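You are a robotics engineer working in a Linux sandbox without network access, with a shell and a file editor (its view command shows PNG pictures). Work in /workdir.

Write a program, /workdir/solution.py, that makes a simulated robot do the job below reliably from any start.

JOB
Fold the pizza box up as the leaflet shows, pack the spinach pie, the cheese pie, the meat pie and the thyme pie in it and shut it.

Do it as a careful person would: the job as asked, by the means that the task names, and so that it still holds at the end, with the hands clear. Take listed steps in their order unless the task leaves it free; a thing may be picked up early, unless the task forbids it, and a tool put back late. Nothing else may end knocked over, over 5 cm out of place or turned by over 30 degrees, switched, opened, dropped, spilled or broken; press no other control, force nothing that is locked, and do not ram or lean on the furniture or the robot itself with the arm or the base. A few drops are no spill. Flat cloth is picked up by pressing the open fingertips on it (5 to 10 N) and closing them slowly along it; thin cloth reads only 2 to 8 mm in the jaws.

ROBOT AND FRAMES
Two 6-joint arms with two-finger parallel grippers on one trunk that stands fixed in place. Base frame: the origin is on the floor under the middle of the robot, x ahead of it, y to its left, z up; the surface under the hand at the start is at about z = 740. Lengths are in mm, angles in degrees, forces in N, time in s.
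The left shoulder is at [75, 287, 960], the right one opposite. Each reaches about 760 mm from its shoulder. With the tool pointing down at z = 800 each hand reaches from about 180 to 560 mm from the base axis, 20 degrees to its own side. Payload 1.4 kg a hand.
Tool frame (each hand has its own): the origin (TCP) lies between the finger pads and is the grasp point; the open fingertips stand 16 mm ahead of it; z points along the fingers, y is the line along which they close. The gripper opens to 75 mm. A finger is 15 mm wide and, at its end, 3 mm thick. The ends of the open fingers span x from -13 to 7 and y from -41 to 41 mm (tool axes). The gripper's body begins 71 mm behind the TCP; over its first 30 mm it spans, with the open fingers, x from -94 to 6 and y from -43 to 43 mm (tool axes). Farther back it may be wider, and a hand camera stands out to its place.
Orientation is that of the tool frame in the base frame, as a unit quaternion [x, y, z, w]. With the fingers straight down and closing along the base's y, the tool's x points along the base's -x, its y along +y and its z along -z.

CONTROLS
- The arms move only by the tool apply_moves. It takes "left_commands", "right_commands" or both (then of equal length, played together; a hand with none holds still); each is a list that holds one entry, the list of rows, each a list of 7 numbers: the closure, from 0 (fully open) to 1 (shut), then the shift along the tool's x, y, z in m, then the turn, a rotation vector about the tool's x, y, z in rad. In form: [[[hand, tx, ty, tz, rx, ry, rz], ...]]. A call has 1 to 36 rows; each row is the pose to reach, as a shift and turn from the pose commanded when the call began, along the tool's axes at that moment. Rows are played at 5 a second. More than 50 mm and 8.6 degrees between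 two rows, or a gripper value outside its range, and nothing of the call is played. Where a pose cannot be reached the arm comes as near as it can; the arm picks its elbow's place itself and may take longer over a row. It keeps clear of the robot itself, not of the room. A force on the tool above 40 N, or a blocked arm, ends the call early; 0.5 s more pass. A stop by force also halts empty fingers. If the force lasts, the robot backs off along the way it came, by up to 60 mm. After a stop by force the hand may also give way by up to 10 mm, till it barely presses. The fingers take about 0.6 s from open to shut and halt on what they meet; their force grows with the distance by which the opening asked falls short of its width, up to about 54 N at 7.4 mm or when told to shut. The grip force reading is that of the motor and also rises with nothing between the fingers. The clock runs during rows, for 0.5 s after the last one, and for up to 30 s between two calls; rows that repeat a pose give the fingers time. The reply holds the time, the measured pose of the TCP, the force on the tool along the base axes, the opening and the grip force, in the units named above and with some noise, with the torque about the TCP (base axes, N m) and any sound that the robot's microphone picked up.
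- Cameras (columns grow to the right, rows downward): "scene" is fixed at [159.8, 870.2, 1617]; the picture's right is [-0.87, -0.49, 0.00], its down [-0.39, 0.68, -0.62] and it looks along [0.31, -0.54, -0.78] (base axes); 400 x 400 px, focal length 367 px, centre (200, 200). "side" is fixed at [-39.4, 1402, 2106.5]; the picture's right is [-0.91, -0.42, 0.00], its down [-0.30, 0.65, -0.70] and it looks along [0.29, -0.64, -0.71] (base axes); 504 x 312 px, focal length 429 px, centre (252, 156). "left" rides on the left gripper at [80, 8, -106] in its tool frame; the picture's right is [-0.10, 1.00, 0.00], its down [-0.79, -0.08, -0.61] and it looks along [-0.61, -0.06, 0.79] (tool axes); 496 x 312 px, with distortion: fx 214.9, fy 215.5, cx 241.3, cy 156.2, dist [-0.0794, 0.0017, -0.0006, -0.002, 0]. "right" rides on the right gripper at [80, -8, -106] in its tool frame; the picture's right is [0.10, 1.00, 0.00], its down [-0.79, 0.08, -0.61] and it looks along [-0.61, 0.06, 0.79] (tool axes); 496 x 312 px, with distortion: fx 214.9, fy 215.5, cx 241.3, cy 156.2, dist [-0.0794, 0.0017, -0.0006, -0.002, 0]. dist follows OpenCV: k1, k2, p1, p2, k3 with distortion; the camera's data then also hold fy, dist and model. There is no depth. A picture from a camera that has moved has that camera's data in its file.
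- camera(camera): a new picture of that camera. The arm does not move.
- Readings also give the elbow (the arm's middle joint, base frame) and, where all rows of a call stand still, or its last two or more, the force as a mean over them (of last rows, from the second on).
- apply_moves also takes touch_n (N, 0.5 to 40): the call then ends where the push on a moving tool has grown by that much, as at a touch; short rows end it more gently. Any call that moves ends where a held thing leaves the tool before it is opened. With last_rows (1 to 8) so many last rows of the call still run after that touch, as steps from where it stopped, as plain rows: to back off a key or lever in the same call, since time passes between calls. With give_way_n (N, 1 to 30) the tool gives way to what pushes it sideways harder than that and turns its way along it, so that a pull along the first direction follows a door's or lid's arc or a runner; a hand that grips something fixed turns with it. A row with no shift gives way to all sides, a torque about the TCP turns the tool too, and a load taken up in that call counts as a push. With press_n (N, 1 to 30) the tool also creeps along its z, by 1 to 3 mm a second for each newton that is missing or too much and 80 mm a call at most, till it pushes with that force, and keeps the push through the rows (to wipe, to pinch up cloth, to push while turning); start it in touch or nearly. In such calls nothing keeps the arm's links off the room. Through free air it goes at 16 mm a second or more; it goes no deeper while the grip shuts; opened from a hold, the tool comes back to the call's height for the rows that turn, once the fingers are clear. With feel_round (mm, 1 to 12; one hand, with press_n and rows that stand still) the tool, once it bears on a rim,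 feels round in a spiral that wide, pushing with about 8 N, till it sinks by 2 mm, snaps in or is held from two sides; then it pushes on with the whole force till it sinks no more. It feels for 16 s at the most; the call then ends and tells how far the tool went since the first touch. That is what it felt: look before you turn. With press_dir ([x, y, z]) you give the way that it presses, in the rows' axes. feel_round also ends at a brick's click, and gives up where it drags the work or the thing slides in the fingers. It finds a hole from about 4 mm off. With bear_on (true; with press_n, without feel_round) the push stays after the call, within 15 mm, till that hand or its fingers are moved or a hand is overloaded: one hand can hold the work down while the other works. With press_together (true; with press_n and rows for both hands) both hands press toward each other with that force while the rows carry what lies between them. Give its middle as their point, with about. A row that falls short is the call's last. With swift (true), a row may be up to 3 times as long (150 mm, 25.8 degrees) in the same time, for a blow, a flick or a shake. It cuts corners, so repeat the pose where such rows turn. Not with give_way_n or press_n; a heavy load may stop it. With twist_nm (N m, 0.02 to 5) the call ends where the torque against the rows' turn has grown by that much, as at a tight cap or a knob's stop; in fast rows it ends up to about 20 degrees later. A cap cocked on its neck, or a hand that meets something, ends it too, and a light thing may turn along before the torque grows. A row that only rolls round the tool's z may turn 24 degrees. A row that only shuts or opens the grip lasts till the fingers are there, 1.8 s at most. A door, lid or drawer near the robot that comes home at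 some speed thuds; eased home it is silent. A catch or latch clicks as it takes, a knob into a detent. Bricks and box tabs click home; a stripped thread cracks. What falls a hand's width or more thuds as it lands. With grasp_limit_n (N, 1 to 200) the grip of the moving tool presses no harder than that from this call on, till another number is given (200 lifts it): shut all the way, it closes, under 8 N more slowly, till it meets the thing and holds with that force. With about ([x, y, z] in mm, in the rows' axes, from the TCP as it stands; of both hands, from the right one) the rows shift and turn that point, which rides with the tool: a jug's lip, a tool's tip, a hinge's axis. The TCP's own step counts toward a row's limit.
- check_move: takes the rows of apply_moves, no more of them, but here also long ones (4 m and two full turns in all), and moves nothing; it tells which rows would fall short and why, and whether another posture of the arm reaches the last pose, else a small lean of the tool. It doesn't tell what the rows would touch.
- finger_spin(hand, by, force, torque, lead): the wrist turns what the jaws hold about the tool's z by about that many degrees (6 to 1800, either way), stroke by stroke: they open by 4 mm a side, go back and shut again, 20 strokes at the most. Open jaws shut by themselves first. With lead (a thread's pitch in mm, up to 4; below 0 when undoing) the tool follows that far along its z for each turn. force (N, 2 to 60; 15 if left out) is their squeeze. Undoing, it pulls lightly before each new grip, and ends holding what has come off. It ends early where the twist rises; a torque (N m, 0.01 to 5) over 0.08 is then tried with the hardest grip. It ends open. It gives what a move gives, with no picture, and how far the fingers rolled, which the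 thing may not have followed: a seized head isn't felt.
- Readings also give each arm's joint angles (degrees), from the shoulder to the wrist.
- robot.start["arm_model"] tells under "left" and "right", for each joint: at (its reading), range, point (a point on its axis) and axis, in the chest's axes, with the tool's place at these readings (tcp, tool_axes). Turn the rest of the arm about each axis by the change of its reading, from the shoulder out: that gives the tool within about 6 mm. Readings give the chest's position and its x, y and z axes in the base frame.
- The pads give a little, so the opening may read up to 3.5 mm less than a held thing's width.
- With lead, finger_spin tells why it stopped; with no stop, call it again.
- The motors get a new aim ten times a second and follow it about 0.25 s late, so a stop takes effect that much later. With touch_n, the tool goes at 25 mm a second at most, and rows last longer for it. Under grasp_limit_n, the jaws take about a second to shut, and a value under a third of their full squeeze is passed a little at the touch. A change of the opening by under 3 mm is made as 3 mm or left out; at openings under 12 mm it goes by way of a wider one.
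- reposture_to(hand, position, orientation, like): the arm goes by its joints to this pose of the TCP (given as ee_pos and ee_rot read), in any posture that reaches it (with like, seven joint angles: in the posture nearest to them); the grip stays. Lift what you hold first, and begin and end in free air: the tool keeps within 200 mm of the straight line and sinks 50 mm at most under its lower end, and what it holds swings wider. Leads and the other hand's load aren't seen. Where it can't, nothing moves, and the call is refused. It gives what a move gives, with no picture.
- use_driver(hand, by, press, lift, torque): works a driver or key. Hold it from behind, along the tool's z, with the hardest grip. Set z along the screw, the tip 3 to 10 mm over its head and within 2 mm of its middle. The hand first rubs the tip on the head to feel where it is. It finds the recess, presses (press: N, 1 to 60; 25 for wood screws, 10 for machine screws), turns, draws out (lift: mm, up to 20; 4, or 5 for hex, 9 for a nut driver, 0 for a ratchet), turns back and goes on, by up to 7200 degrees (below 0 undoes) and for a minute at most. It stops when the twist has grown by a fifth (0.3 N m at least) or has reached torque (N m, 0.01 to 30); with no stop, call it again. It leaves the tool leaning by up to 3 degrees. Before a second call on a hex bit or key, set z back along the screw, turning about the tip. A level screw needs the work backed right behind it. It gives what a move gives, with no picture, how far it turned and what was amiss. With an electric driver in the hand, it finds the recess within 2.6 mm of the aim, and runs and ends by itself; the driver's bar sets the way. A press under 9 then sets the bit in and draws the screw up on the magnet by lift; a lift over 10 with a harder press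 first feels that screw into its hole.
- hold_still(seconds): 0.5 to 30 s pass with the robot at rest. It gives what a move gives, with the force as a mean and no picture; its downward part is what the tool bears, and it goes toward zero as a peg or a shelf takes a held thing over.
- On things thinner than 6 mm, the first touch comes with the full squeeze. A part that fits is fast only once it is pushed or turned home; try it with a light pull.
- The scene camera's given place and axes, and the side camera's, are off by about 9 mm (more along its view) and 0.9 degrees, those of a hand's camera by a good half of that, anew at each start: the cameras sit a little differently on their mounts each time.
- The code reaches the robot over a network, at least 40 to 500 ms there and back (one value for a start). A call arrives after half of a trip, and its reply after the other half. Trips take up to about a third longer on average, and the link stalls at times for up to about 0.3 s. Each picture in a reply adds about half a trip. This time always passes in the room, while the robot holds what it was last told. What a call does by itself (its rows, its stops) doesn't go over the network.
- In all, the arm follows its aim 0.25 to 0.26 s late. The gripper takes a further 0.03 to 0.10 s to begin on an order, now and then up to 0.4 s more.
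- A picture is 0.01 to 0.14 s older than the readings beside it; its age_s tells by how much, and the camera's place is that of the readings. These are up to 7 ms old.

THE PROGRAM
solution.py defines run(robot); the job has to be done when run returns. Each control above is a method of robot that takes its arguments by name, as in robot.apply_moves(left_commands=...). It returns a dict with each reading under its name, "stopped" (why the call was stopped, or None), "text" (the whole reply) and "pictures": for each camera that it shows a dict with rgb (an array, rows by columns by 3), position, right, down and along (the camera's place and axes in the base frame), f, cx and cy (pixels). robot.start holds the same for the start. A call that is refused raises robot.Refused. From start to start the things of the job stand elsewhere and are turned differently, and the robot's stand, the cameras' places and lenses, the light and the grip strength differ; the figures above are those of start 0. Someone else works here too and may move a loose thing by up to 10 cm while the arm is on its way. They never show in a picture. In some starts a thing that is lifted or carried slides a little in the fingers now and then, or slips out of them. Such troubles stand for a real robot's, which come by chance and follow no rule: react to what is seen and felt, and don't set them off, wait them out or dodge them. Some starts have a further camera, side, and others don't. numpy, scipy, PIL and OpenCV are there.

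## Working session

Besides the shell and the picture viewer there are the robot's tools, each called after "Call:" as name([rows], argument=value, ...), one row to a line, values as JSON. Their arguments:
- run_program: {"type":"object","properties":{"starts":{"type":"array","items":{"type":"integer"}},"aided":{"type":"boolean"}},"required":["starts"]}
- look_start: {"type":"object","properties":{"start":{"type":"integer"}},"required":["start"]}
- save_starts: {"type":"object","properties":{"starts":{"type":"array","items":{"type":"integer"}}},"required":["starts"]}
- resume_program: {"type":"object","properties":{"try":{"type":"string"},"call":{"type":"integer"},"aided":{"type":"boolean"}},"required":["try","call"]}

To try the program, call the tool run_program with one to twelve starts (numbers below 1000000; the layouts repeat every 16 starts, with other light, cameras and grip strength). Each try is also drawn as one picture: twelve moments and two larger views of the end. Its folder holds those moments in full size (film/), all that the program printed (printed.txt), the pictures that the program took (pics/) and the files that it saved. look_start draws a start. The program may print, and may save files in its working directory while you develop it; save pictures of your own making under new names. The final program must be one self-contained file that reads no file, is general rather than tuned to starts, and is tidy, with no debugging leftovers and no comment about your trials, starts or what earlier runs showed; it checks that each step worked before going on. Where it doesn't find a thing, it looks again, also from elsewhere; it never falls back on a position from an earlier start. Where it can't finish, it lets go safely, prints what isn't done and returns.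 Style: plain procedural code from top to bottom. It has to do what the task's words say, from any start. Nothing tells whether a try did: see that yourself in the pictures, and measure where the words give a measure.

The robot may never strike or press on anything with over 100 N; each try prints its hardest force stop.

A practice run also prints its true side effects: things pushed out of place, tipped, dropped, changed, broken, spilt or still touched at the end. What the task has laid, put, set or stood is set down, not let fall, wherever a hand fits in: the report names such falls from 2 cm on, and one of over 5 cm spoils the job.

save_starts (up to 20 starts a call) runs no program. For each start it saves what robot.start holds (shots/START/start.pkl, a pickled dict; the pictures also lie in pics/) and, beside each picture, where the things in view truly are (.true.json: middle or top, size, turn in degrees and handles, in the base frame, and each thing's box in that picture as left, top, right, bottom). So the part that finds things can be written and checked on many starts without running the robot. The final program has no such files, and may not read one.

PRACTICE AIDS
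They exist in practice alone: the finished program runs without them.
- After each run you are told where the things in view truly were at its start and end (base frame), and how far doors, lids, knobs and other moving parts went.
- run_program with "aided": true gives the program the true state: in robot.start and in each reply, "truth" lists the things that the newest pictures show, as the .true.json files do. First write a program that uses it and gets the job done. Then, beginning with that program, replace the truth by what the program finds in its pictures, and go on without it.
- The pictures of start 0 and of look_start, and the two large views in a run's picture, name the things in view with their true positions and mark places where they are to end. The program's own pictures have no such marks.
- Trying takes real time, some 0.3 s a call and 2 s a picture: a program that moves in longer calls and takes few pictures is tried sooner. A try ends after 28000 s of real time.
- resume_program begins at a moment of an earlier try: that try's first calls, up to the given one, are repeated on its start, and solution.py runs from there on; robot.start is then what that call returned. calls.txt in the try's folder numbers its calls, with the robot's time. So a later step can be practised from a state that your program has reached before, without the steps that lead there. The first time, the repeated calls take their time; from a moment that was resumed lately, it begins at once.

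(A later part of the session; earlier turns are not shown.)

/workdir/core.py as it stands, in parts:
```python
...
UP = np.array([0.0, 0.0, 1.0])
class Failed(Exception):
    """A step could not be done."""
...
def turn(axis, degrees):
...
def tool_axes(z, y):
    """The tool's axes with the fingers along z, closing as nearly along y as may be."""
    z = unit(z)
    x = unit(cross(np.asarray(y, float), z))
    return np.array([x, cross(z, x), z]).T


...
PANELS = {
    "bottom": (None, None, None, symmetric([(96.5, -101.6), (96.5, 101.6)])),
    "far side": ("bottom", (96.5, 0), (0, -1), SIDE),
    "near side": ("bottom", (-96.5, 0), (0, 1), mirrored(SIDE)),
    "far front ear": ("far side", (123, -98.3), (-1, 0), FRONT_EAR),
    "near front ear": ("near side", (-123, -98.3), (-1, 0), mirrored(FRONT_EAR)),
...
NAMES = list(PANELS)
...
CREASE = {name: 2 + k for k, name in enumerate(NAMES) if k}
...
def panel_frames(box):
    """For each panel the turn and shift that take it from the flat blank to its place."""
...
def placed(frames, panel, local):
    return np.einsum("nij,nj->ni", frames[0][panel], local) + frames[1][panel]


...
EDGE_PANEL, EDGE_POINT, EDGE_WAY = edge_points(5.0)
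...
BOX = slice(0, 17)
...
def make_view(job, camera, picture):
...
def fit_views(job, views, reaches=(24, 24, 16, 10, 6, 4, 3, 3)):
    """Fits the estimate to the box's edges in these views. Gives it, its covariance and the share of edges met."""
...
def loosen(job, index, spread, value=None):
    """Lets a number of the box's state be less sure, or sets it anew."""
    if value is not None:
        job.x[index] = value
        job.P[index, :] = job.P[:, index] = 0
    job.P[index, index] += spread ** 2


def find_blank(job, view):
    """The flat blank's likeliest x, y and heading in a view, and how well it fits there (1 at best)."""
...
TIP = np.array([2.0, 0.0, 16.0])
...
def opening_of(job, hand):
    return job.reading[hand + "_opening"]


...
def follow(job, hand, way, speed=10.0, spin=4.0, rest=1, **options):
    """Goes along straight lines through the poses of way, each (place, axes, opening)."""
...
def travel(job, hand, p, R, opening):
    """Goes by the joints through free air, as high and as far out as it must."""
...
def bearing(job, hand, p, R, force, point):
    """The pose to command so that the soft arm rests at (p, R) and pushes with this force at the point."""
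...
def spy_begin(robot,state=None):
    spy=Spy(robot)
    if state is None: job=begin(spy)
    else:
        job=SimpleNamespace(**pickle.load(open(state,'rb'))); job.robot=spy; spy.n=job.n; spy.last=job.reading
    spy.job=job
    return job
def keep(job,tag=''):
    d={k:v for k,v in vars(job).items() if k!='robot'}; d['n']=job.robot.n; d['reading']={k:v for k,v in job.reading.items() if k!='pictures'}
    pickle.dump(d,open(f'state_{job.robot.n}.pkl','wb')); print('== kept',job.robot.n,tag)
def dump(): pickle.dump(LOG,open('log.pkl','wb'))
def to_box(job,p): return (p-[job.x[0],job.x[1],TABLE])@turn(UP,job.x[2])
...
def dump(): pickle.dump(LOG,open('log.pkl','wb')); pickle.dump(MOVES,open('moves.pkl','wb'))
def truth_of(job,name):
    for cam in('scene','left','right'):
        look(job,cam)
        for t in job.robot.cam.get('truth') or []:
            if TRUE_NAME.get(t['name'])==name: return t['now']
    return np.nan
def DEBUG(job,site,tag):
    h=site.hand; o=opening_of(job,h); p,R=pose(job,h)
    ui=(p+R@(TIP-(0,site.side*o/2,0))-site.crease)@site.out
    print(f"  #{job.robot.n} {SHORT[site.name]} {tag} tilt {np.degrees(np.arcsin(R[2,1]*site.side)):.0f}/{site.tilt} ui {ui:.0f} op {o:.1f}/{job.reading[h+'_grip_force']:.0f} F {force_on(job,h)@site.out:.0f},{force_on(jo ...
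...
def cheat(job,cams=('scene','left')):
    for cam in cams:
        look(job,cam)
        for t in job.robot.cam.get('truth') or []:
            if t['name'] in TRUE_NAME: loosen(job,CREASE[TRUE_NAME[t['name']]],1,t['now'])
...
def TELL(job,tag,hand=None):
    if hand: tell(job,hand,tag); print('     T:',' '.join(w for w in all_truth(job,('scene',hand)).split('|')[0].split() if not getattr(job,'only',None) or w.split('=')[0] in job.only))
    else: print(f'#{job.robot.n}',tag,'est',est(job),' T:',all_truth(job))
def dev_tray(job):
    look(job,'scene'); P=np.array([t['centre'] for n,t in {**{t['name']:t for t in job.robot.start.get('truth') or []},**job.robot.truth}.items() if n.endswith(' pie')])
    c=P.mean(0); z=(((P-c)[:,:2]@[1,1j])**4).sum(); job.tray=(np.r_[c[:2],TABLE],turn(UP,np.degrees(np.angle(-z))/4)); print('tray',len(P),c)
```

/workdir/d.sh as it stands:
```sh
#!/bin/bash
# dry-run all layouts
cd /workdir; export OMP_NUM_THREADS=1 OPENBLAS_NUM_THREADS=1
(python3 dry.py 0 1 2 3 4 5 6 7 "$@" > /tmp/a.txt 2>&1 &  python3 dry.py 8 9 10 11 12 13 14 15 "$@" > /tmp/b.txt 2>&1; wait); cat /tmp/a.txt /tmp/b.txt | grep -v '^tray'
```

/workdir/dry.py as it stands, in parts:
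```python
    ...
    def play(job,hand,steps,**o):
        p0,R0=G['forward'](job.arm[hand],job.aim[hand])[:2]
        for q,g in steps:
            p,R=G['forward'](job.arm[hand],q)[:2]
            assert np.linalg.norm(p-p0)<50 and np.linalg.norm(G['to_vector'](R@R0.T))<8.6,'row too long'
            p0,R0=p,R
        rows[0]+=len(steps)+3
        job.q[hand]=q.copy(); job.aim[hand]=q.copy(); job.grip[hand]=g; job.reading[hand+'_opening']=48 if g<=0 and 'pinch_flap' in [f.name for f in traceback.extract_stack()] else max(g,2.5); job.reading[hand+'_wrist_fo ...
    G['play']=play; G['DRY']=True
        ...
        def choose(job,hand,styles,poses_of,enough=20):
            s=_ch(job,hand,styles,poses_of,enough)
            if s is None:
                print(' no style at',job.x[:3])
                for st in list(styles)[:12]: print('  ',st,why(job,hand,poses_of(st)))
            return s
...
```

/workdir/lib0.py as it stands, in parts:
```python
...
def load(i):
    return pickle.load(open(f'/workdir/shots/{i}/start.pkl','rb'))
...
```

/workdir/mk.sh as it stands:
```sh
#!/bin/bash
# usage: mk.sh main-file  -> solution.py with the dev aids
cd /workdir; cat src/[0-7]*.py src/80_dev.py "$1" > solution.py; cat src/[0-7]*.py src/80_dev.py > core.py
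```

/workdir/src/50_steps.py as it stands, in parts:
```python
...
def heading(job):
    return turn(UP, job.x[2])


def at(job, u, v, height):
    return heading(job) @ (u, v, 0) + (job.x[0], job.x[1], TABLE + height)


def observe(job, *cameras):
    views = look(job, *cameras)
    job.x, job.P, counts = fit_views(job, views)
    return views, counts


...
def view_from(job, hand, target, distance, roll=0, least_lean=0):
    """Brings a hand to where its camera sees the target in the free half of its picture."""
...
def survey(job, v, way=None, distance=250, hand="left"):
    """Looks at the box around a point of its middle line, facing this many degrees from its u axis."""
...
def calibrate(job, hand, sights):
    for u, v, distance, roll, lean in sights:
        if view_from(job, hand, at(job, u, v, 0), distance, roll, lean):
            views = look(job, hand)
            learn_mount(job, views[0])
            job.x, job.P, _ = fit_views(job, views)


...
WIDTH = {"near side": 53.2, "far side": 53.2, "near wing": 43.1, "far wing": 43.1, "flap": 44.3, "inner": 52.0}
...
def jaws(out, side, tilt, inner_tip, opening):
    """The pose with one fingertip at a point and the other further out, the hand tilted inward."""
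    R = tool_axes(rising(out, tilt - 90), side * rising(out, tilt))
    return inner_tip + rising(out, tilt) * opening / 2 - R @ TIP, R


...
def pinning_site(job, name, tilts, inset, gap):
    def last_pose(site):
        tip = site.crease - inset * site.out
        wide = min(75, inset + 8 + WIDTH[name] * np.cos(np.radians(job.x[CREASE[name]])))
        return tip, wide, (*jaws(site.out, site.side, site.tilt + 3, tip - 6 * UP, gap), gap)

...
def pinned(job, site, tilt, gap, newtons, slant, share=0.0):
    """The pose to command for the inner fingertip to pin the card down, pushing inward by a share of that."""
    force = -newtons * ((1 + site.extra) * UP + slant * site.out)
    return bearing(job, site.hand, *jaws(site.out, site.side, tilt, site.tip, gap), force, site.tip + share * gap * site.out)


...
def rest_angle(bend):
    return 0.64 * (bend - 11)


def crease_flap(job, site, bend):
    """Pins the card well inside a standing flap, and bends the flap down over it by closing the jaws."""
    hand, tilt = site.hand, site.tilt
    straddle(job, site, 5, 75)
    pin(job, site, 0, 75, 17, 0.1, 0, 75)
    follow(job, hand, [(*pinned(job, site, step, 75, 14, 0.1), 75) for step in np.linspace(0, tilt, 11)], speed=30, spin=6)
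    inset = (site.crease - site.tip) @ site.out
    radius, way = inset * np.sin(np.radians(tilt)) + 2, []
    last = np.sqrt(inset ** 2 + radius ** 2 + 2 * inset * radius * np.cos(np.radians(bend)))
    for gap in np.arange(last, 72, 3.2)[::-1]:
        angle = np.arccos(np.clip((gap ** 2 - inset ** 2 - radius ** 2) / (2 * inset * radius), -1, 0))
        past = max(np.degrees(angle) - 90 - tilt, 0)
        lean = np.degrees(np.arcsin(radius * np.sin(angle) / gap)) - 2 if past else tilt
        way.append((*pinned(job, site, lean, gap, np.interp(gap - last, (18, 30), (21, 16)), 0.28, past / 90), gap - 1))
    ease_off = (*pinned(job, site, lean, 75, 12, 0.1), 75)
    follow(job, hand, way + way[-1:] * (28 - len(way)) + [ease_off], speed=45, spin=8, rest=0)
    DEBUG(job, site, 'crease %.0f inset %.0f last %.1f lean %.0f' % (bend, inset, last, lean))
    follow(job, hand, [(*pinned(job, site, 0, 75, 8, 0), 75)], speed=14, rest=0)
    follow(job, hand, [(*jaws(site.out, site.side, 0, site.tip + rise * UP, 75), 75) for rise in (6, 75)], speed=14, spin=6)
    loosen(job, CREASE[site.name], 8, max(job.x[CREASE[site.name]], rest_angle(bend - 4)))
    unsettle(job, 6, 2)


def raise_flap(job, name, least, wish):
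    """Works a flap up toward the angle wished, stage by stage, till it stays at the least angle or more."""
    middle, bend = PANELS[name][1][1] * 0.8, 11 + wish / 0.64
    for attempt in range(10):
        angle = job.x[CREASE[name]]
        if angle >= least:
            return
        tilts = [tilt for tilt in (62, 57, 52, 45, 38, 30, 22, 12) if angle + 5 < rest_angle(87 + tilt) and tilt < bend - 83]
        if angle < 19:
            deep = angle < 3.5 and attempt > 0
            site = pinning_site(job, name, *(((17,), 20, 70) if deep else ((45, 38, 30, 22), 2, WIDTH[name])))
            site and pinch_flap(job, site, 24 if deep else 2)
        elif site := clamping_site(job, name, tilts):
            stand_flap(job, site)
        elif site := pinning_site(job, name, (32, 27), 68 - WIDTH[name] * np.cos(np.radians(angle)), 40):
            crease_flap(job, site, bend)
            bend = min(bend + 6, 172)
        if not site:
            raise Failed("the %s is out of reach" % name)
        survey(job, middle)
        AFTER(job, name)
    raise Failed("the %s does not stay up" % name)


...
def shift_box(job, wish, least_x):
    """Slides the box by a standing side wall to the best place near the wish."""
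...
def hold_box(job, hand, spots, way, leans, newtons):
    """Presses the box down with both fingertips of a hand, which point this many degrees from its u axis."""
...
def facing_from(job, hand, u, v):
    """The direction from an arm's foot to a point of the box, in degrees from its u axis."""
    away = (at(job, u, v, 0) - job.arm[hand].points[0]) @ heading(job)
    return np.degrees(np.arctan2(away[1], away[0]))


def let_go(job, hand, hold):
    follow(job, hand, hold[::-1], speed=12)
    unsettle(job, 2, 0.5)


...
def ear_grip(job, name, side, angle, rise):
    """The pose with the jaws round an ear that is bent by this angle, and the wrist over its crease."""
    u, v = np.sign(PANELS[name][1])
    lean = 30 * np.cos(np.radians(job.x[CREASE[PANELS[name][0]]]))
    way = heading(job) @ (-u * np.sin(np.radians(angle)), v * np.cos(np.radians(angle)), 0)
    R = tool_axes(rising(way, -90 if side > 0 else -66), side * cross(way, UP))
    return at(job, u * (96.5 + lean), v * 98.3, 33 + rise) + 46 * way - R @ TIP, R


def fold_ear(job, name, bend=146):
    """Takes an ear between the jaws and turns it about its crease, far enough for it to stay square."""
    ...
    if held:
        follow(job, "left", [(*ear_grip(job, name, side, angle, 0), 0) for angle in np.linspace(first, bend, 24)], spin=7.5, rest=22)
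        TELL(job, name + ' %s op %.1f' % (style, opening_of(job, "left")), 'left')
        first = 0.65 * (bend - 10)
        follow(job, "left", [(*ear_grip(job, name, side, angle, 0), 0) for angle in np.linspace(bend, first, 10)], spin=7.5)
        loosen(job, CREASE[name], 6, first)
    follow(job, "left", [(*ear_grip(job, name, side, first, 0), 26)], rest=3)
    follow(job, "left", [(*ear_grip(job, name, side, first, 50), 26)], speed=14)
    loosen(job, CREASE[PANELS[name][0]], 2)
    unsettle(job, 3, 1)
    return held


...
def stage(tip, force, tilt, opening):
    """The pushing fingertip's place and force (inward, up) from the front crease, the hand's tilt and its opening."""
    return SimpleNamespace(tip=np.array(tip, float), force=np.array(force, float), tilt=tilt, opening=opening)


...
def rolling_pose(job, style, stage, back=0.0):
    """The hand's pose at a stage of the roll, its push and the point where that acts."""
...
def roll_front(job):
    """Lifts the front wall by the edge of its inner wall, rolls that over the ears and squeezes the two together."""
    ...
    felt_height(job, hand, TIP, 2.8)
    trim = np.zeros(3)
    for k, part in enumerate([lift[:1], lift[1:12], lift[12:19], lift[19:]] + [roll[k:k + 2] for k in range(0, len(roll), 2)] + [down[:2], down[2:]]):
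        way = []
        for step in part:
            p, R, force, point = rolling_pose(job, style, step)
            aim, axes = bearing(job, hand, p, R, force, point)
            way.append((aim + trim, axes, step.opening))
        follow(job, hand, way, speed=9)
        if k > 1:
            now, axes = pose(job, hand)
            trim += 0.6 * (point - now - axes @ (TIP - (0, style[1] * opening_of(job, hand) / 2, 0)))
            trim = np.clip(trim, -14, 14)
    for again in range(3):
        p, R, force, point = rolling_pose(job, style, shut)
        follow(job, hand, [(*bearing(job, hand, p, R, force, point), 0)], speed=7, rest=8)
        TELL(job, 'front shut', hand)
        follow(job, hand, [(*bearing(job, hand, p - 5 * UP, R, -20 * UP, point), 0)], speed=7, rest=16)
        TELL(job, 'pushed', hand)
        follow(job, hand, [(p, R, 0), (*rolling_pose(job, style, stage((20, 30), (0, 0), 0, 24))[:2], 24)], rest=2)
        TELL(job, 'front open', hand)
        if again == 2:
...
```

```bash
cd /workdir && python3 - <<'EOF'
s=open('src/50_steps.py').read()
def rep(a,b,n=1):
    global s
    assert s.count(a)>=1,a
    s=s.replace(a,b)
rep("(*jaws(site.out, site.side, site.tilt + 3, tip - 6 * UP, gap), gap)","(*jaws(site.out, site.side, site.tilt, tip, gap), gap)")
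rep("((45, 38, 30, 22), 2, WIDTH[name])","((45, 40, 35, 30, 22), 2, WIDTH[name])")
rep("""    ease_off = (*pinned(job, site, lean, 75, 12, 0.1), 75)
    follow(job, hand, way + way[-1:] * (28 - len(way)) + [ease_off], speed=45, spin=8, rest=0)
    DEBUG(job, site, 'crease %.0f inset %.0f last %.1f lean %.0f' % (bend, inset, last, lean))
""","""    follow(job, hand, way, speed=45, spin=8, rest=35 - len(way))
    DEBUG(job, site, 'crease %.0f inset %.0f last %.1f lean %.0f' % (bend, inset, last, lean))
    follow(job, hand, [(*pinned(job, site, lean, 75, 12, 0.1), 75)], speed=45, spin=8, rest=0)
""")
rep("rest_angle(bend - 4)","rest_angle(bend - 9)")
rep("""def raise_flap(job, name, least, wish):
    \"\"\"Works a flap up toward the angle wished, stage by stage, till it stays at the least angle or more.\"\"\"
    middle, bend = PANELS[name][1][1] * 0.8, 11 + wish / 0.64
""","""def raise_flap(job, name, least):
    \"\"\"Works a flap up stage by stage, till it stays at the least angle or more.\"\"\"
    middle, bend = PANELS[name][1][1] * 0.8, 166
""")
rep(" if angle + 5 < rest_angle(87 + tilt) and tilt < bend - 83]"," if angle + 9 < rest_angle(87 + tilt)]")
rep("bend = min(bend + 6, 172)","bend = min(bend + 4, 174)")
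rep("    lean = 30 * np.cos(np.radians(job.x[CREASE[PANELS[name][0]]]))\n","    lean = 30 * np.cos(np.radians(job.x[CREASE[PANELS[name][0]]])) * max(0, 1 - angle / 60)\n")
rep("""    loosen(job, CREASE[PANELS[name][0]], 2)
""","""    wall = CREASE[PANELS[name][0]]
    loosen(job, wall, 1.5, min(job.x[wall], 91) if held else job.x[wall])
""")
a=s.index("    for again in range(3):")
s=s[:a]+'''    keep(job, 'down')
    p, R, force, point = rolling_pose(job, style, shut)
    follow(job, hand, [(*bearing(job, hand, p, R, force, point), 0)], speed=7, rest=8)
    TELL(job, 'front shut', hand)
    follow(job, hand, [(*bearing(job, hand, p - 5 * UP, R, -20 * UP, point), 0)], speed=7, rest=6)
    TELL(job, 'pushed', hand)
    follow(job, hand, [(p, R, 0), (p, R, 34)], rest=2)
    TELL(job, 'front open', hand)
    follow(job, hand, [(p + 70 * UP, R, 34)])
    for name in ("front", "top", "inner", "near front ear", "far front ear"):
        loosen(job, CREASE[name], 0.5, 90)


def clamp_front(job):
    """Holds the box by its front wall with the right hand. Gives the way out."""
    hand = "right"

    def poses_of(style):
        return [(*rolling_pose(job, style, stage((21.3, height), (0, 0), 0, 36))[:2], 36) for height in (85, 22)]

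    style = choose(job, hand, [(along, side, swing) for swing in (0, 15, 28) for along in (0, 22) for side in (1, -1)], poses_of, 15)
    if style is None:
        raise Failed("the front wall is out of reach")
    travel(job, hand, *poses_of(style)[0])
    observe(job, hand)
    above, (p, R, _) = poses_of(style)
    follow(job, hand, [(p, R, 36)], grasp_limit_n=200)
    follow(job, hand, [(p, R, 0)], rest=4)
    follow(job, hand, [(*bearing(job, hand, p, R, -5 * UP, p), 0)])
    if not 5 < opening_of(job, hand) < 13:
        raise Failed("the right hand does not find the front wall")
    return above, (p, R, 36), (p, R, 36), (p, R, 0)


# ---------------------------------------------------------------- the lid

def lid_point(job, back, lid, local):
    """Where a point of the lid, given as on the flat blank, is at these angles of the back wall and the lid."""
    box = job.x[BOX].copy()
    box[CREASE["back"]], box[CREASE["lid"]] = back, lid
    return placed(panel_frames(box), [NAMES.index("lid")], np.array([local], float))[0]


def raise_back(job):
    """Takes the lid by a wing and swings it up till the back wall stands."""
    hand = "left"

    def grip(style, angle, rise=0.0):
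        name, v, side = style
        u = PANELS[name][1][0]
        R = heading(job) @ turn((1, 0, 0), np.interp(angle, (0, 90), (-30, 42))) @ tool_axes(-UP, (side, 0, 0))
        return lid_point(job, angle, 0, (u, v, 17)) - R @ (TIP + (0, 0, rise)), R

    def poses_of(style):
        return [(*grip(style, angle, rise), 44) for angle, rise in ((0, 50), (0, 0), (45, 0), (90, 0), (50, 50))]

    style = choose(job, hand, [(name, v, side) for name in ("near wing", "far wing") for v in (255, 280, 230) for side in (1, -1)], poses_of, 15)
    if style is None:
        raise Failed("the lid's wings are out of reach")
    travel(job, hand, *grip(style, 0, 50), 44)
    observe(job, hand)
    follow(job, hand, [(*grip(style, 0), 44)], grasp_limit_n=22)
    follow(job, hand, [(*grip(style, 0), 0)], rest=6)
    TELL(job, 'wing held %s' % (style,), hand)
    follow(job, hand, [(*grip(style, angle), 0) for angle in np.linspace(0, 45, 10)], speed=18, spin=6)
    TELL(job, 'back 45', hand)
    follow(job, hand, [(*grip(style, angle), 0) for angle in np.linspace(45, 91, 10)], speed=18, spin=6, rest=24)
    TELL(job, 'back 90', hand)
    follow(job, hand, [(*grip(style, angle), 0) for angle in np.linspace(91, 52, 9)], speed=18, spin=6)
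    follow(job, hand, [(*grip(style, 52), 30)], rest=3)
    follow(job, hand, [(*grip(style, 52, 55), 30)], speed=14)
    loosen(job, CREASE["back"], 4, 50)
    loosen(job, CREASE["lid"], 3)


def shut_lid(job, hold):
    """Pushes the lid over from behind with the fingertips and presses it home."""
    hand = "left"
    start = job.x[CREASE["back"]], job.x[CREASE["lid"]]

    def push(style, back, lid, off=0.0):
        R = heading(job) @ turn((1, 0, 0), -style[1] * np.interp(back + lid, (120, 170), (1, 0))) @ tool_axes(-UP, (0, style[0], 0))
        clear = np.interp(back + lid, (45, 85, 150), (24, 6, 2))
        return lid_point(job, back, lid, (0, 318, -clear - off)) - R @ TIP, R

    first = [(back, np.interp(back, (start[0], 90), (start[1], 18))) for back in np.linspace(start[0], 90, 8)] + [(90, 25), (90, 32)]
    second = [(np.interp(lid, (55, 75), (90, 86)), lid) for lid in np.arange(38, 84, 4)]
    last = [(86, 87), (87, 90), (88, 91), (90, 91), (91, 91)]

    def poses_of(style):
        return [(*push(style, *angles), 0) for angles in (first + second + last)[::4]]

    style = choose(job, hand, [(side, lean) for lean in (20, 10) for side in (1, -1)],
                   lambda style: [(*push(style, *angles, 25), 0) for angles in first[:1]])
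    if style is None:
        raise Failed("the lid is out of reach")
    p, R = push(style, *start, 25)
    travel(job, hand, p + 60 * UP, R, 0)
    follow(job, hand, [(p, R, 0)], grasp_limit_n=200)
    follow(job, hand, [(*push(style, *angles), 0) for angles in first], speed=16)
    TELL(job, 'lid first %s' % (style,), hand)
    follow(job, "right", hold[::-1], speed=12)
    view_from(job, "right", at(job, 0, -350, 0), 330)
    for k in range(0, len(second), 3):
        follow(job, hand, [(*push(style, *angles), 0) for angles in second[k:k + 3]], speed=10)
        TELL(job, 'lid %s' % (second[k:k + 3][-1],), hand)
    for angles in last:
        follow(job, hand, [(*push(style, *angles), 0)], speed=5)
        TELL(job, 'lid %s' % (angles,), hand)
    p, R = push(style, 90, 90)
    follow(job, hand, [(*bearing(job, hand, p, R, -12 * UP, p + R @ TIP), 0)], speed=5, rest=25)
    TELL(job, 'pressed', hand)
    follow(job, hand, [(p + 8 * UP, R, 0)], speed=5, rest=5)
    TELL(job, 'eased', hand)
    follow(job, hand, [(p + 80 * UP, R, 0)], speed=10, rest=5)
    TELL(job, 'left', hand)
'''
rep("        follow(job, hand, way, speed=9)\n","        follow(job, hand, way, speed=9)\n        k > 3 and TELL(job, 'plan %s trim %s' % (to_box(job, point), trim), hand)\n")
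open('src/50_steps.py','w').write(s)
EOF
cat > e18.py <<'EOF'
def run(robot):
    job=spy_begin(robot); h='left'
    try:
        v=make_view(job,'scene',robot.start['pictures']['scene'])
        job.x[:3]=find_blank(job,v)[0]; job.x,job.P,c=fit_views(job,[v])
        calibrate(job,h,[(0,60,330,0,0),(0,200,300,50,0),(0,-60,300,-60,0),(-40,30,260,-90,10),(-40,30,260,90,10)])
        dev_tray(job); x0=job.x[0]; job.x0=x0
        job.far_limit=placed(panel_frames(job.x[BOX]),EDGE_PANEL,EDGE_POINT)[:,0].max()+55
        order=['near side','far side']
        if x0<400: order.reverse()
        raise_flap(job,order[0],50); keep(job)
        shift_box(job,(395,230,2),x0-85)
        for name in order[::-1]: raise_flap(job,name,92); keep(job); shift_box(job,(400,230,2),x0-85)
        survey(job,200,90)
        calibrate(job,'right',[(0,-120,330,0,0),(0,-150,280,-60,0),(0,-120,280,50,10),(0,-60,260,-50,20)])
        keep(job,'walls')
        hold=hold_box(job,'right',[(-62,-195)],facing_from(job,'right',-62,-195),(34,25),16)
        for name in('near back ear','far back ear','far front ear','near front ear'):
            if name=='near front ear':
                survey(job,100,0)
                let_go(job,'right',hold); hold=hold_box(job,'right',[(62,-195)],facing_from(job,'right',62,-195),(34,25),16)
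            fold_ear(job,name); observe(job,'left','scene'); cheat(job)
        let_go(job,'right',hold); view_from(job,'right',at(job,0,-330,0),330)
        survey(job,-120,0); TELL(job,'ears'); keep(job,'ears')
        raise_flap(job,'inner',11); keep(job,'inner')
        shift_box(job,(385,120,6),x0-85); job.only=('front','top','inner','ns','fs')
        hold=hold_box(job,'left',[(0,45)],-90,(20,10),22); keep(job,'held')
        roll_front(job)
        view_from(job,'right',at(job,0,-330,0),330)
        let_go(job,'left',hold); survey(job,0,-90); TELL(job,'end'); keep(job,'front')
        if truth_of(job,'front')<80 and 'DRY' not in globals(): return
        for name in('flap','far wing','near wing'): raise_flap(job,name,91); keep(job,name)
        job.only=('back','lid','fw','nw','flap')
        hold=clamp_front(job); keep(job,'clamped')
        raise_back(job); observe(job,'left','scene'); TELL(job,'back'); cheat(job); job.hold=hold; keep(job,'back')
        shut_lid(job,hold)
    except Failed as e: print("FAILED",e,[(f.name,f.lineno) for f in traceback.extract_tb(e.__traceback__)])
    finally: dump()
import traceback,sys
EOF
sed -i "s/else max(g,2.5); job.reading/else max(g,9.5 if 'clamp_front' in [f.name for f in traceback.extract_stack()] else 2.5); job.reading/" dry.py
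./mk.sh e18.py && ./d.sh -v
```

```text
0 dry ok, seconds 669.2 cpu 8
FAILED the lid's wings are out of reach [('run', 1459), ('raise_back', 1284)]
1 dry ok, seconds 405.8 cpu 6
FAILED a pose is out of the right arm's reach [('run', 1452), ('roll_front', 1220), ('follow', 649)]
2 dry ok, seconds 684.0 cpu 8
FAILED the lid's wings are out of reach [('run', 1459), ('raise_back', 1284)]
3 dry ok, seconds 682.6 cpu 8
FAILED the lid's wings are out of reach [('run', 1459), ('raise_back', 1284)]
4 dry ok, seconds 652.4 cpu 6
FAILED the lid's wings are out of reach [('run', 1459), ('raise_back', 1284)]
5 dry ok, seconds 316.8 cpu 4
FAILED the near front ear is out of reach [('run', 1446), ('fold_ear', 1128)]
6 dry ok, seconds 260.6 cpu 3
FAILED the far front ear is out of reach [('run', 1446), ('fold_ear', 1128)]
7 dry ok, seconds 674.2 cpu 7
FAILED the lid's wings are out of reach [('run', 1459), ('raise_back', 1284)]
8 dry ok, seconds 381.0 cpu 5
FAILED a pose is out of the right arm's reach [('run', 1452), ('roll_front', 1220), ('follow', 649)]
9 dry ok, seconds 657.0 cpu 7
FAILED the lid's wings are out of reach [('run', 1459), ('raise_back', 1284)]
10 dry ok, seconds 655.8 cpu 7
FAILED the lid's wings are out of reach [('run', 1459), ('raise_back', 1284)]
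11 dry ok, seconds 685.0 cpu 8
FAILED the lid's wings are out of reach [('run', 1459), ('raise_back', 1284)]
12 dry ok, seconds 655.0 cpu 7
FAILED the lid's wings are out of reach [('run', 1459), ('raise_back', 1284)]
13 dry ok, seconds 349.6 cpu 6
FAILED the near front ear is out of reach [('run', 1446), ('fold_ear', 1128)]
14 dry ok, seconds 714.4 cpu 9
FAILED the lid's wings are out of reach [('run', 1459), ('raise_back', 1284)]
15 dry ok, seconds 379.4 cpu 5
FAILED a pose is out of the right arm's reach [('run', 1452), ('roll_front', 1220), ('follow', 649)]
```

```bash
cd /workdir && python3 dry.py 10 -v -w | tail -14 | cut -c1-220; python3 - <<'EOF'
import lib0,numpy as np
s=lib0.load(0); print(np.array(s['arm_model']['left']['range']))
EOF
```

```text
 no style at [385. 120.   6.]
   ('near wing', 255, 1) ['unreachable 20 q [ -35.   11.  132.   51.   64. -117.]']
   ('near wing', 255, -1) ['j3:37 el121 c0:45', 'j2:48 el127 c5:4', 'j5:31 el134 c3:81', 'unreachable 90 q [ 39.  19. 103.  87. 119. 117.]']
   ('near wing', 280, 1) ['unreachable 38 q [ -40.   14.  128.   54.   65. -117.]']
   ('near wing', 280, -1) ['j3:34 el116 c0:44', 'j3:46 el123 c5:14', 'j3:31 el130 c3:80', 'unreachable 87 q [ 40.  17.  99.  87. 120. 117.]']
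   ('near wing', 230, 1) ['j5:1 el135 c0:46', 'j5:8 el142 c5:20', 'j3:40 el133 c0:83', 'j3:7 el96 c8:6', 'j3:25 el121 c3:92']
   ('near wing', 230, -1) ['j3:41 el126 c0:40', 'j2:43 el132 c5:4', 'j5:26 el136 c3:80', 'unreachable 94 q [ 39.  20. 107.  84. 118. 117.]']
   ('far wing', 255, 1) ['j5:9 el84 c5:77', 'j5:13 el90 c5:39', 'j3:27 el85 c9:104', 'unreachable 104 q [ 30.  75.  15.  87. 123. -46.]']
   ('far wing', 255, -1) ['j3:22 el73 c5:51', 'j3:33 el80 c5:4', 'j3:27 el87 c9:110', 'unreachable 76 q [ 23.  53.  45.  87. 127. 117.]']
   ('far wing', 280, 1) ['j5:5 el81 c5:74', 'j5:9 el87 c5:37', 'j3:24 el83 c9:123', 'unreachable 156 q [ 30.  62.  36.  87. 123. -47.]']
   ('far wing', 280, -1) ['j3:18 el67 c5:63', 'j3:28 el75 c5:14', 'j3:24 el84 c9:131', 'unreachable 141 q [ 23.  56.  29.  87. 128. 117.]']
   ('far wing', 230, 1) ['j5:13 el87 c5:70', 'j5:17 el93 c5:20', 'j3:29 el86 c9:85', 'unreachable 128 q [ 30.  80.  11.  87. 123. -46.]']
   ('far wing', 230, -1) ['j3:26 el79 c5:40', 'j3:36 el84 c5:4', 'j5:27 el89 c9:90', 'unreachable 44 q [ 23.  52.  53.  87. 127. 117.]']
FAILED the lid's wings are out of reach [('run', 1459), ('raise_back', 1284)]
[[-148.  173.]
 [ -88.  118.]
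 [   0.    0.]
 [   2.  175.]
 [ -88.   88.]
 [   2.  178.]
 [-118.  118.]]
```

Call:
run_program(starts=[10,4], aided=true)

```text
start 10: the program ran to its end; ended at 441 s after 393 calls; force stops 0; side effects: none; picture: runs/036_start10/film.png
truly, at the start (base frame, mm): pizza box middle [417.0, 198.0, 741.0], turned 7.0 degrees; spinach pie middle [574.0, -129.0, 754.0], turned -25.0 degrees; pizza box inside top [416.0, 199.0, 743.0], turned 7.0 degrees; cheese pie middle [683.0, -93.0, 753.0], turned 147.0 degrees; meat pie middle [640.0, -171.0, 753.0], turned -34.0 degrees; thyme pie middle [615.0, -55.0, 753.0], turned -21.0 degrees; pizza box left side middle [294.0, 183.0, 741.0], turned to 0.0 degrees (shut 90.0, open 0.0); pizza box left front ear middle [310.0, 56.0, 741.0], turned to -0.0 degrees (shut 90.0, open 0.0); pizza box front wall middle [432.0, 70.0, 741.0], turned to -0.0 degrees (shut 90.0, open 0.0); pizza box wall top middle [436.0, 41.0, 741.0], turned to -0.0 degrees (shut 90.0, open 0.0); pizza box left back ear middle [279.0, 309.0, 741.0], turned to 0.0 degrees (shut 90.0, open 0.0); pizza box back wall middle [401.0, 325.0, 741.0], turned to -0.0 degrees (shut 90.0, open 0.0); pizza box inner wall middle [439.0, 12.0, 741.0], turned to 0.0 degrees (shut 90.0, open 0.0); pizza box right side middle [539.0, 213.0, 741.0], turned to 0.0 degrees (shut 90.0, open 0.0); red tin middle [460.0, -680.0, 760.0], turned -96.0 degrees; pizza box right front ear middle [554.0, 86.0, 741.0], turned to -0.0 degrees (shut 90.0, open 0.0)
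truly, at the end (base frame, mm): pizza box middle [367.0, 228.0, 741.0], turned 0.0 degrees; spinach pie middle [574.0, -129.0, 754.0], turned -25.0 degrees; pizza box inside top [367.0, 230.0, 743.0], turned 0.0 degrees; cheese pie middle [683.0, -93.0, 753.0], turned 147.0 degrees; meat pie middle [640.0, -171.0, 753.0], turned -34.0 degrees; thyme pie middle [615.0, -55.0, 753.0], turned -21.0 degrees; pizza box right side middle [464.0, 228.0, 768.0], turned to 88.6 degrees (shut 90.0, open 0.0); pizza box left side middle [262.0, 229.0, 767.0], turned to 70.6 degrees (shut 90.0, open 0.0); pizza box back wall middle [368.0, 357.0, 742.0], turned to 0.1 degrees (shut 90.0, open 0.0); pizza box front wall middle [366.0, 100.0, 742.0], turned to 0.5 degrees (shut 90.0, open 0.0); pizza box right back ear middle [472.0, 354.0, 768.0], turned to -14.0 degrees (shut 90.0, open 0.0); pizza box left back ear middle [263.0, 357.0, 766.0], turned to -0.1 degrees (shut 90.0, open 0.0); pizza box right front ear middle [470.0, 101.0, 768.0], turned to -14.0 degrees (shut 90.0, open 0.0); pizza box left front ear middle [261.0, 102.0, 767.0], turned to -0.0 degrees (shut 90.0, open 0.0); pizza box wall top middle [366.0, 70.0, 742.0], turned to -0.1 degrees (shut 90.0, open 0.0); pizza box inner wall middle [366.0, 41.0, 742.0], turned to -0.1 degrees (shut 90.0, open 0.0)
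truly, parts that move: pizza box left side turns from 90 (shut) to 0 (open) degrees: 0 at the start, 0 to 126.2 on the way, 70.6 at the end; pizza box left front ear turns from 90 (shut) to 0 (open) degrees: -0 at the start, -0 to -0 on the way, -0 at the end; pizza box front wall turns from 90 (shut) to 0 (open) degrees: -0 at the start, -0 to 0.6 on the way, 0.5 at the end; pizza box wall top turns from 90 (shut) to 0 (open) degrees: -0 at the start, -0.1 to -0 on the way, -0.1 at the end; pizza box left back ear turns from 90 (shut) to 0 (open) degrees: 0 at the start, -0.1 to 0.3 on the way, -0.1 at the end; pizza box back wall turns from 90 (shut) to 0 (open) degrees: -0 at the start, -0 to 0.3 on the way, 0.1 at the end; pizza box inner wall turns from 90 (shut) to 0 (open) degrees: 0 at the start, -0.1 to 0 on the way, -0.1 at the end; pizza box right side turns from 90 (shut) to 0 (open) degrees: 0 at the start, 0 to 149.8 on the way, 88.6 at the end
tray 4 [ 628.  -112.   753.2]
  #39 ns pinch tilt 44/45 ui -1 op 49.2/16 F -4,15 x0.11 true 47 -> est 21 true 23 at [419.5 199.1   7.4]
  #68 ns stand tilt 36/38 ui -27 op 2.0/58 F 1,1 x0.00 true 126 -> est 73 true 72 at [420.  199.    7.4]
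== kept 80 
#99 shift ('near side', 40, 1) goal [395. 230.   2.] est [396.  229.7   1.8] ns=74  T: ns=72.0 fs=1.1 | [397.0, 226.0, 741.0] 1.0 tilt 0
  #122 fs pinch tilt 41/45 ui 5 op 0.0/0 F 1,5 x-0.02 true 5 -> est 5 true 5 at [394.1 229.2   1.3]
  #155 fs pinch tilt 44/45 ui -1 op 47.8/17 F -4,15 x0.01 true 54 -> est 26 true 26 at [393.2 229.1   1.2]
  #184 fs stand tilt 62/62 ui -28 op 2.2/58 F -1,4 x0.00 true 150 -> est 88 true 87 at [391.5 228.7   0.4]
  #215 fs crease 166 inset 67 last 31.7 lean 15 tilt 16/32 ui -63 op 31.2/4 F 2,18 x-0.13 true 149 -> est 89 true 88 at [387.5 227.7   0.2]
  #244 fs crease 170 inset 68 last 31.1 lean 10 tilt 13/32 ui -61 op 30.4/4 F 2,20 x-0.10 true 149 -> est 89 true 89 at [386.1 228.3   0.2]
  #271 fs crease 174 inset 68 last 30.5 lean 6 tilt 9/32 ui -53 op 30.4/4 F 4,17 x-0.13 true 146 -> est 89 true 89 at [381.1 228.9   0. ]
  #298 fs crease 174 inset 68 last 30.5 lean 6 tilt 9/32 ui -51 op 29.8/4 F 4,17 x-0.13 true 146 -> est 89 true 89 at [376.7 228.8  -0. ]
  #327 fs crease 174 inset 68 last 30.5 lean 6 tilt 9/32 ui -52 op 30.0/4 F 4,17 x-0.10 true 145 -> est 89 true 89 at [369.4 229.4  -0.4]
  #354 fs crease 174 inset 68 last 30.4 lean 6 tilt 9/32 ui -55 op 30.4/4 F 3,19 x-0.06 true 148 -> est 89 true 89 at [366.9 230.   -0.2]
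  #381 fs crease 174 inset 68 last 30.3 lean 6 tilt 9/32 ui -55 op 30.4/4 F 4,17 x-0.12 true 147 -> est 89 true 89 at [364.4 229.8  -0.2]
FAILED the far side does not stay up [('run', 1437), ('raise_flap', 1000)]

start 4: the program ran to its end; ended at 445 s after 422 calls; force stops 0; side effects: none; picture: runs/036_start4/film.png
truly, at the start (base frame, mm): pizza box middle [386.0, 135.0, 741.0], turned 20.0 degrees; spinach pie middle [414.0, -330.0, 754.0], turned 28.0 degrees; pizza box inside top [385.0, 137.0, 743.0], turned 20.0 degrees; cheese pie middle [451.0, -221.0, 753.0], turned -160.0 degrees; meat pie middle [487.0, -303.0, 753.0], turned 19.0 degrees; thyme pie middle [380.0, -252.0, 753.0], turned 32.0 degrees; small baking tin middle [434.0, -278.0, 746.0], turned 24.0 degrees; pizza box left side middle [271.0, 92.0, 741.0], turned to 0.0 degrees (shut 90.0, open 0.0); pizza box left front ear middle [315.0, -27.0, 741.0], turned to -0.0 degrees (shut 90.0, open 0.0); pizza box left back ear middle [226.0, 212.0, 741.0], turned to 0.0 degrees (shut 90.0, open 0.0); pizza box inner wall middle [451.0, -41.0, 741.0], turned to 0.0 degrees (shut 90.0, open 0.0); pizza box front wall middle [431.0, 15.0, 741.0], turned to -0.0 degrees (shut 90.0, open 0.0); pizza box wall top middle [441.0, -13.0, 741.0], turned to -0.0 degrees (shut 90.0, open 0.0); pizza box back wall middle [341.0, 255.0, 741.0], turned to -0.0 degrees (shut 90.0, open 0.0); pizza box right side middle [502.0, 178.0, 741.0], turned to 0.0 degrees (shut 90.0, open 0.0); pizza box right front ear middle [546.0, 58.0, 741.0], turned to -0.0 degrees (shut 90.0, open 0.0)
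truly, at the end (base frame, mm): pizza box middle [402.0, 226.0, 741.0], turned 2.0 degrees; spinach pie middle [414.0, -330.0, 754.0], turned 28.0 degrees; pizza box inside top [402.0, 227.0, 743.0], turned 2.0 degrees; cheese pie middle [451.0, -221.0, 753.0], turned -160.0 degrees; meat pie middle [487.0, -303.0, 753.0], turned 19.0 degrees; thyme pie middle [380.0, -252.0, 753.0], turned 32.0 degrees; pizza box left side middle [302.0, 222.0, 768.0], turned to 83.4 degrees (shut 90.0, open 0.0); pizza box right side middle [500.0, 230.0, 768.0], turned to 85.5 degrees (shut 90.0, open 0.0); pizza box back wall middle [396.0, 354.0, 742.0], turned to 0.0 degrees (shut 90.0, open 0.0); pizza box left back ear middle [297.0, 349.0, 768.0], turned to -0.1 degrees (shut 90.0, open 0.0); pizza box front wall middle [407.0, 98.0, 742.0], turned to 0.0 degrees (shut 90.0, open 0.0); pizza box right back ear middle [502.0, 357.0, 767.0], turned to -13.9 degrees (shut 90.0, open 0.0); pizza box left front ear middle [307.0, 94.0, 768.0], turned to -0.1 degrees (shut 90.0, open 0.0); pizza box right front ear middle [512.0, 104.0, 767.0], turned to -13.6 degrees (shut 90.0, open 0.0); pizza box wall top middle [408.0, 68.0, 742.0], turned to -0.0 degrees (shut 90.0, open 0.0); small baking tin middle [434.0, -278.0, 746.0], turned 24.0 degrees
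truly, parts that move: pizza box left side turns from 90 (shut) to 0 (open) degrees: 0 at the start, 0 to 140.7 on the way, 83.4 at the end; pizza box left front ear turns from 90 (shut) to 0 (open) degrees: -0 at the start, -10.7 to 0.6 on the way, -0.1 at the end; pizza box left back ear turns from 90 (shut) to 0 (open) degrees: 0 at the start, -10.7 to 0.6 on the way, -0.1 at the end; pizza box inner wall turns from 90 (shut) to 0 (open) degrees: 0 at the start, 0 to 0 on the way, -0 at the end; pizza box front wall turns from 90 (shut) to 0 (open) degrees: -0 at the start, -0 to 0.2 on the way, 0 at the end; pizza box wall top turns from 90 (shut) to 0 (open) degrees: -0 at the start, -0 to -0 on the way, -0 at the end; pizza box back wall turns from 90 (shut) to 0 (open) degrees: -0 at the start, -0.1 to 0.4 on the way, 0 at the end; pizza box right side turns from 90 (shut) to 0 (open) degrees: 0 at the start, 0 to 149.8 on the way, 85.5 at the end
tray 4 [ 433.  -276.5  753.2]
  #39 fs pinch tilt 42/45 ui 8 op 0.0/41 F -1,7 x0.01 true 6 -> est 8 true 6 at [388.6 137.3  20.2]
  #72 fs pinch tilt 45/45 ui 1 op 48.0/16 F -2,13 x0.00 true 55 -> est 29 true 28 at [388.6 137.2  20.2]
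  #103 fs stand tilt 62/62 ui -25 op 2.3/53 F -1,4 x0.00 true 150 -> est 86 true 86 at [384.8 135.4  19.7]
== kept 115 
#134 shift ('far side', 40, 1) goal [395. 230.   2.] est [393.5 229.6   2.1] fs=86  T: fs=86.2 fbe=-14.1 ns=0.9 ffe=-13.9 | [388.0, 227.0, 742.0] 2.0 tilt 0
  #157 ns pinch tilt 45/45 ui -0 op 49.3/16 F -4,17 x0.23 true 48 -> est 27 true 23 at [394.6 226.4   1.9]
  #186 ns stand tilt 36/38 ui -28 op 2.2/53 F -0,3 x0.00 true 126 -> est 74 true 71 at [399.  223.5   2.2]
  #215 ns crease 166 inset 53 last 25.1 lean 15 tilt 19/32 ui -39 op 25.1/5 F 3,19 x0.07 true 138 -> est 82 true 80 at [399.7 224.    2.3]
  #242 ns crease 170 inset 61 last 28.0 lean 10 tilt 16/32 ui -41 op 28.0/5 F 3,21 x0.14 true 139 -> est 84 true 82 at [399.9 223.9   2.2]
  #269 ns crease 174 inset 63 last 28.2 lean 6 tilt 11/32 ui -39 op 28.6/5 F 4,21 x0.07 true 137 -> est 84 true 82 at [400.3 223.8   2.2]
  #298 ns crease 174 inset 63 last 28.2 lean 6 tilt 12/32 ui -38 op 27.8/5 F 4,21 x0.09 true 137 -> est 85 true 83 at [401.1 223.3   2.3]
  #327 ns crease 174 inset 64 last 28.5 lean 6 tilt 11/32 ui -39 op 28.6/6 F 4,23 x0.10 true 138 -> est 85 true 83 at [401.6 223.5   2.3]
  #354 ns crease 174 inset 64 last 28.7 lean 6 tilt 11/32 ui -41 op 29.0/4 F 4,20 x0.02 true 139 -> est 86 true 83 at [402.3 223.6   2.3]
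  #383 ns crease 174 inset 64 last 28.8 lean 6 tilt 10/32 ui -43 op 28.2/3 F 3,20 x-0.03 true 141 -> est 86 true 83 at [404.5 223.9   2.6]
  #410 ns crease 174 inset 65 last 28.8 lean 6 tilt 11/32 ui -39 op 28.3/4 F 4,22 x0.06 true 138 -> est 86 true 83 at [404.7 224.2   2.5]
FAILED the near side does not stay up [('run', 1437), ('raise_flap', 1000)]
```

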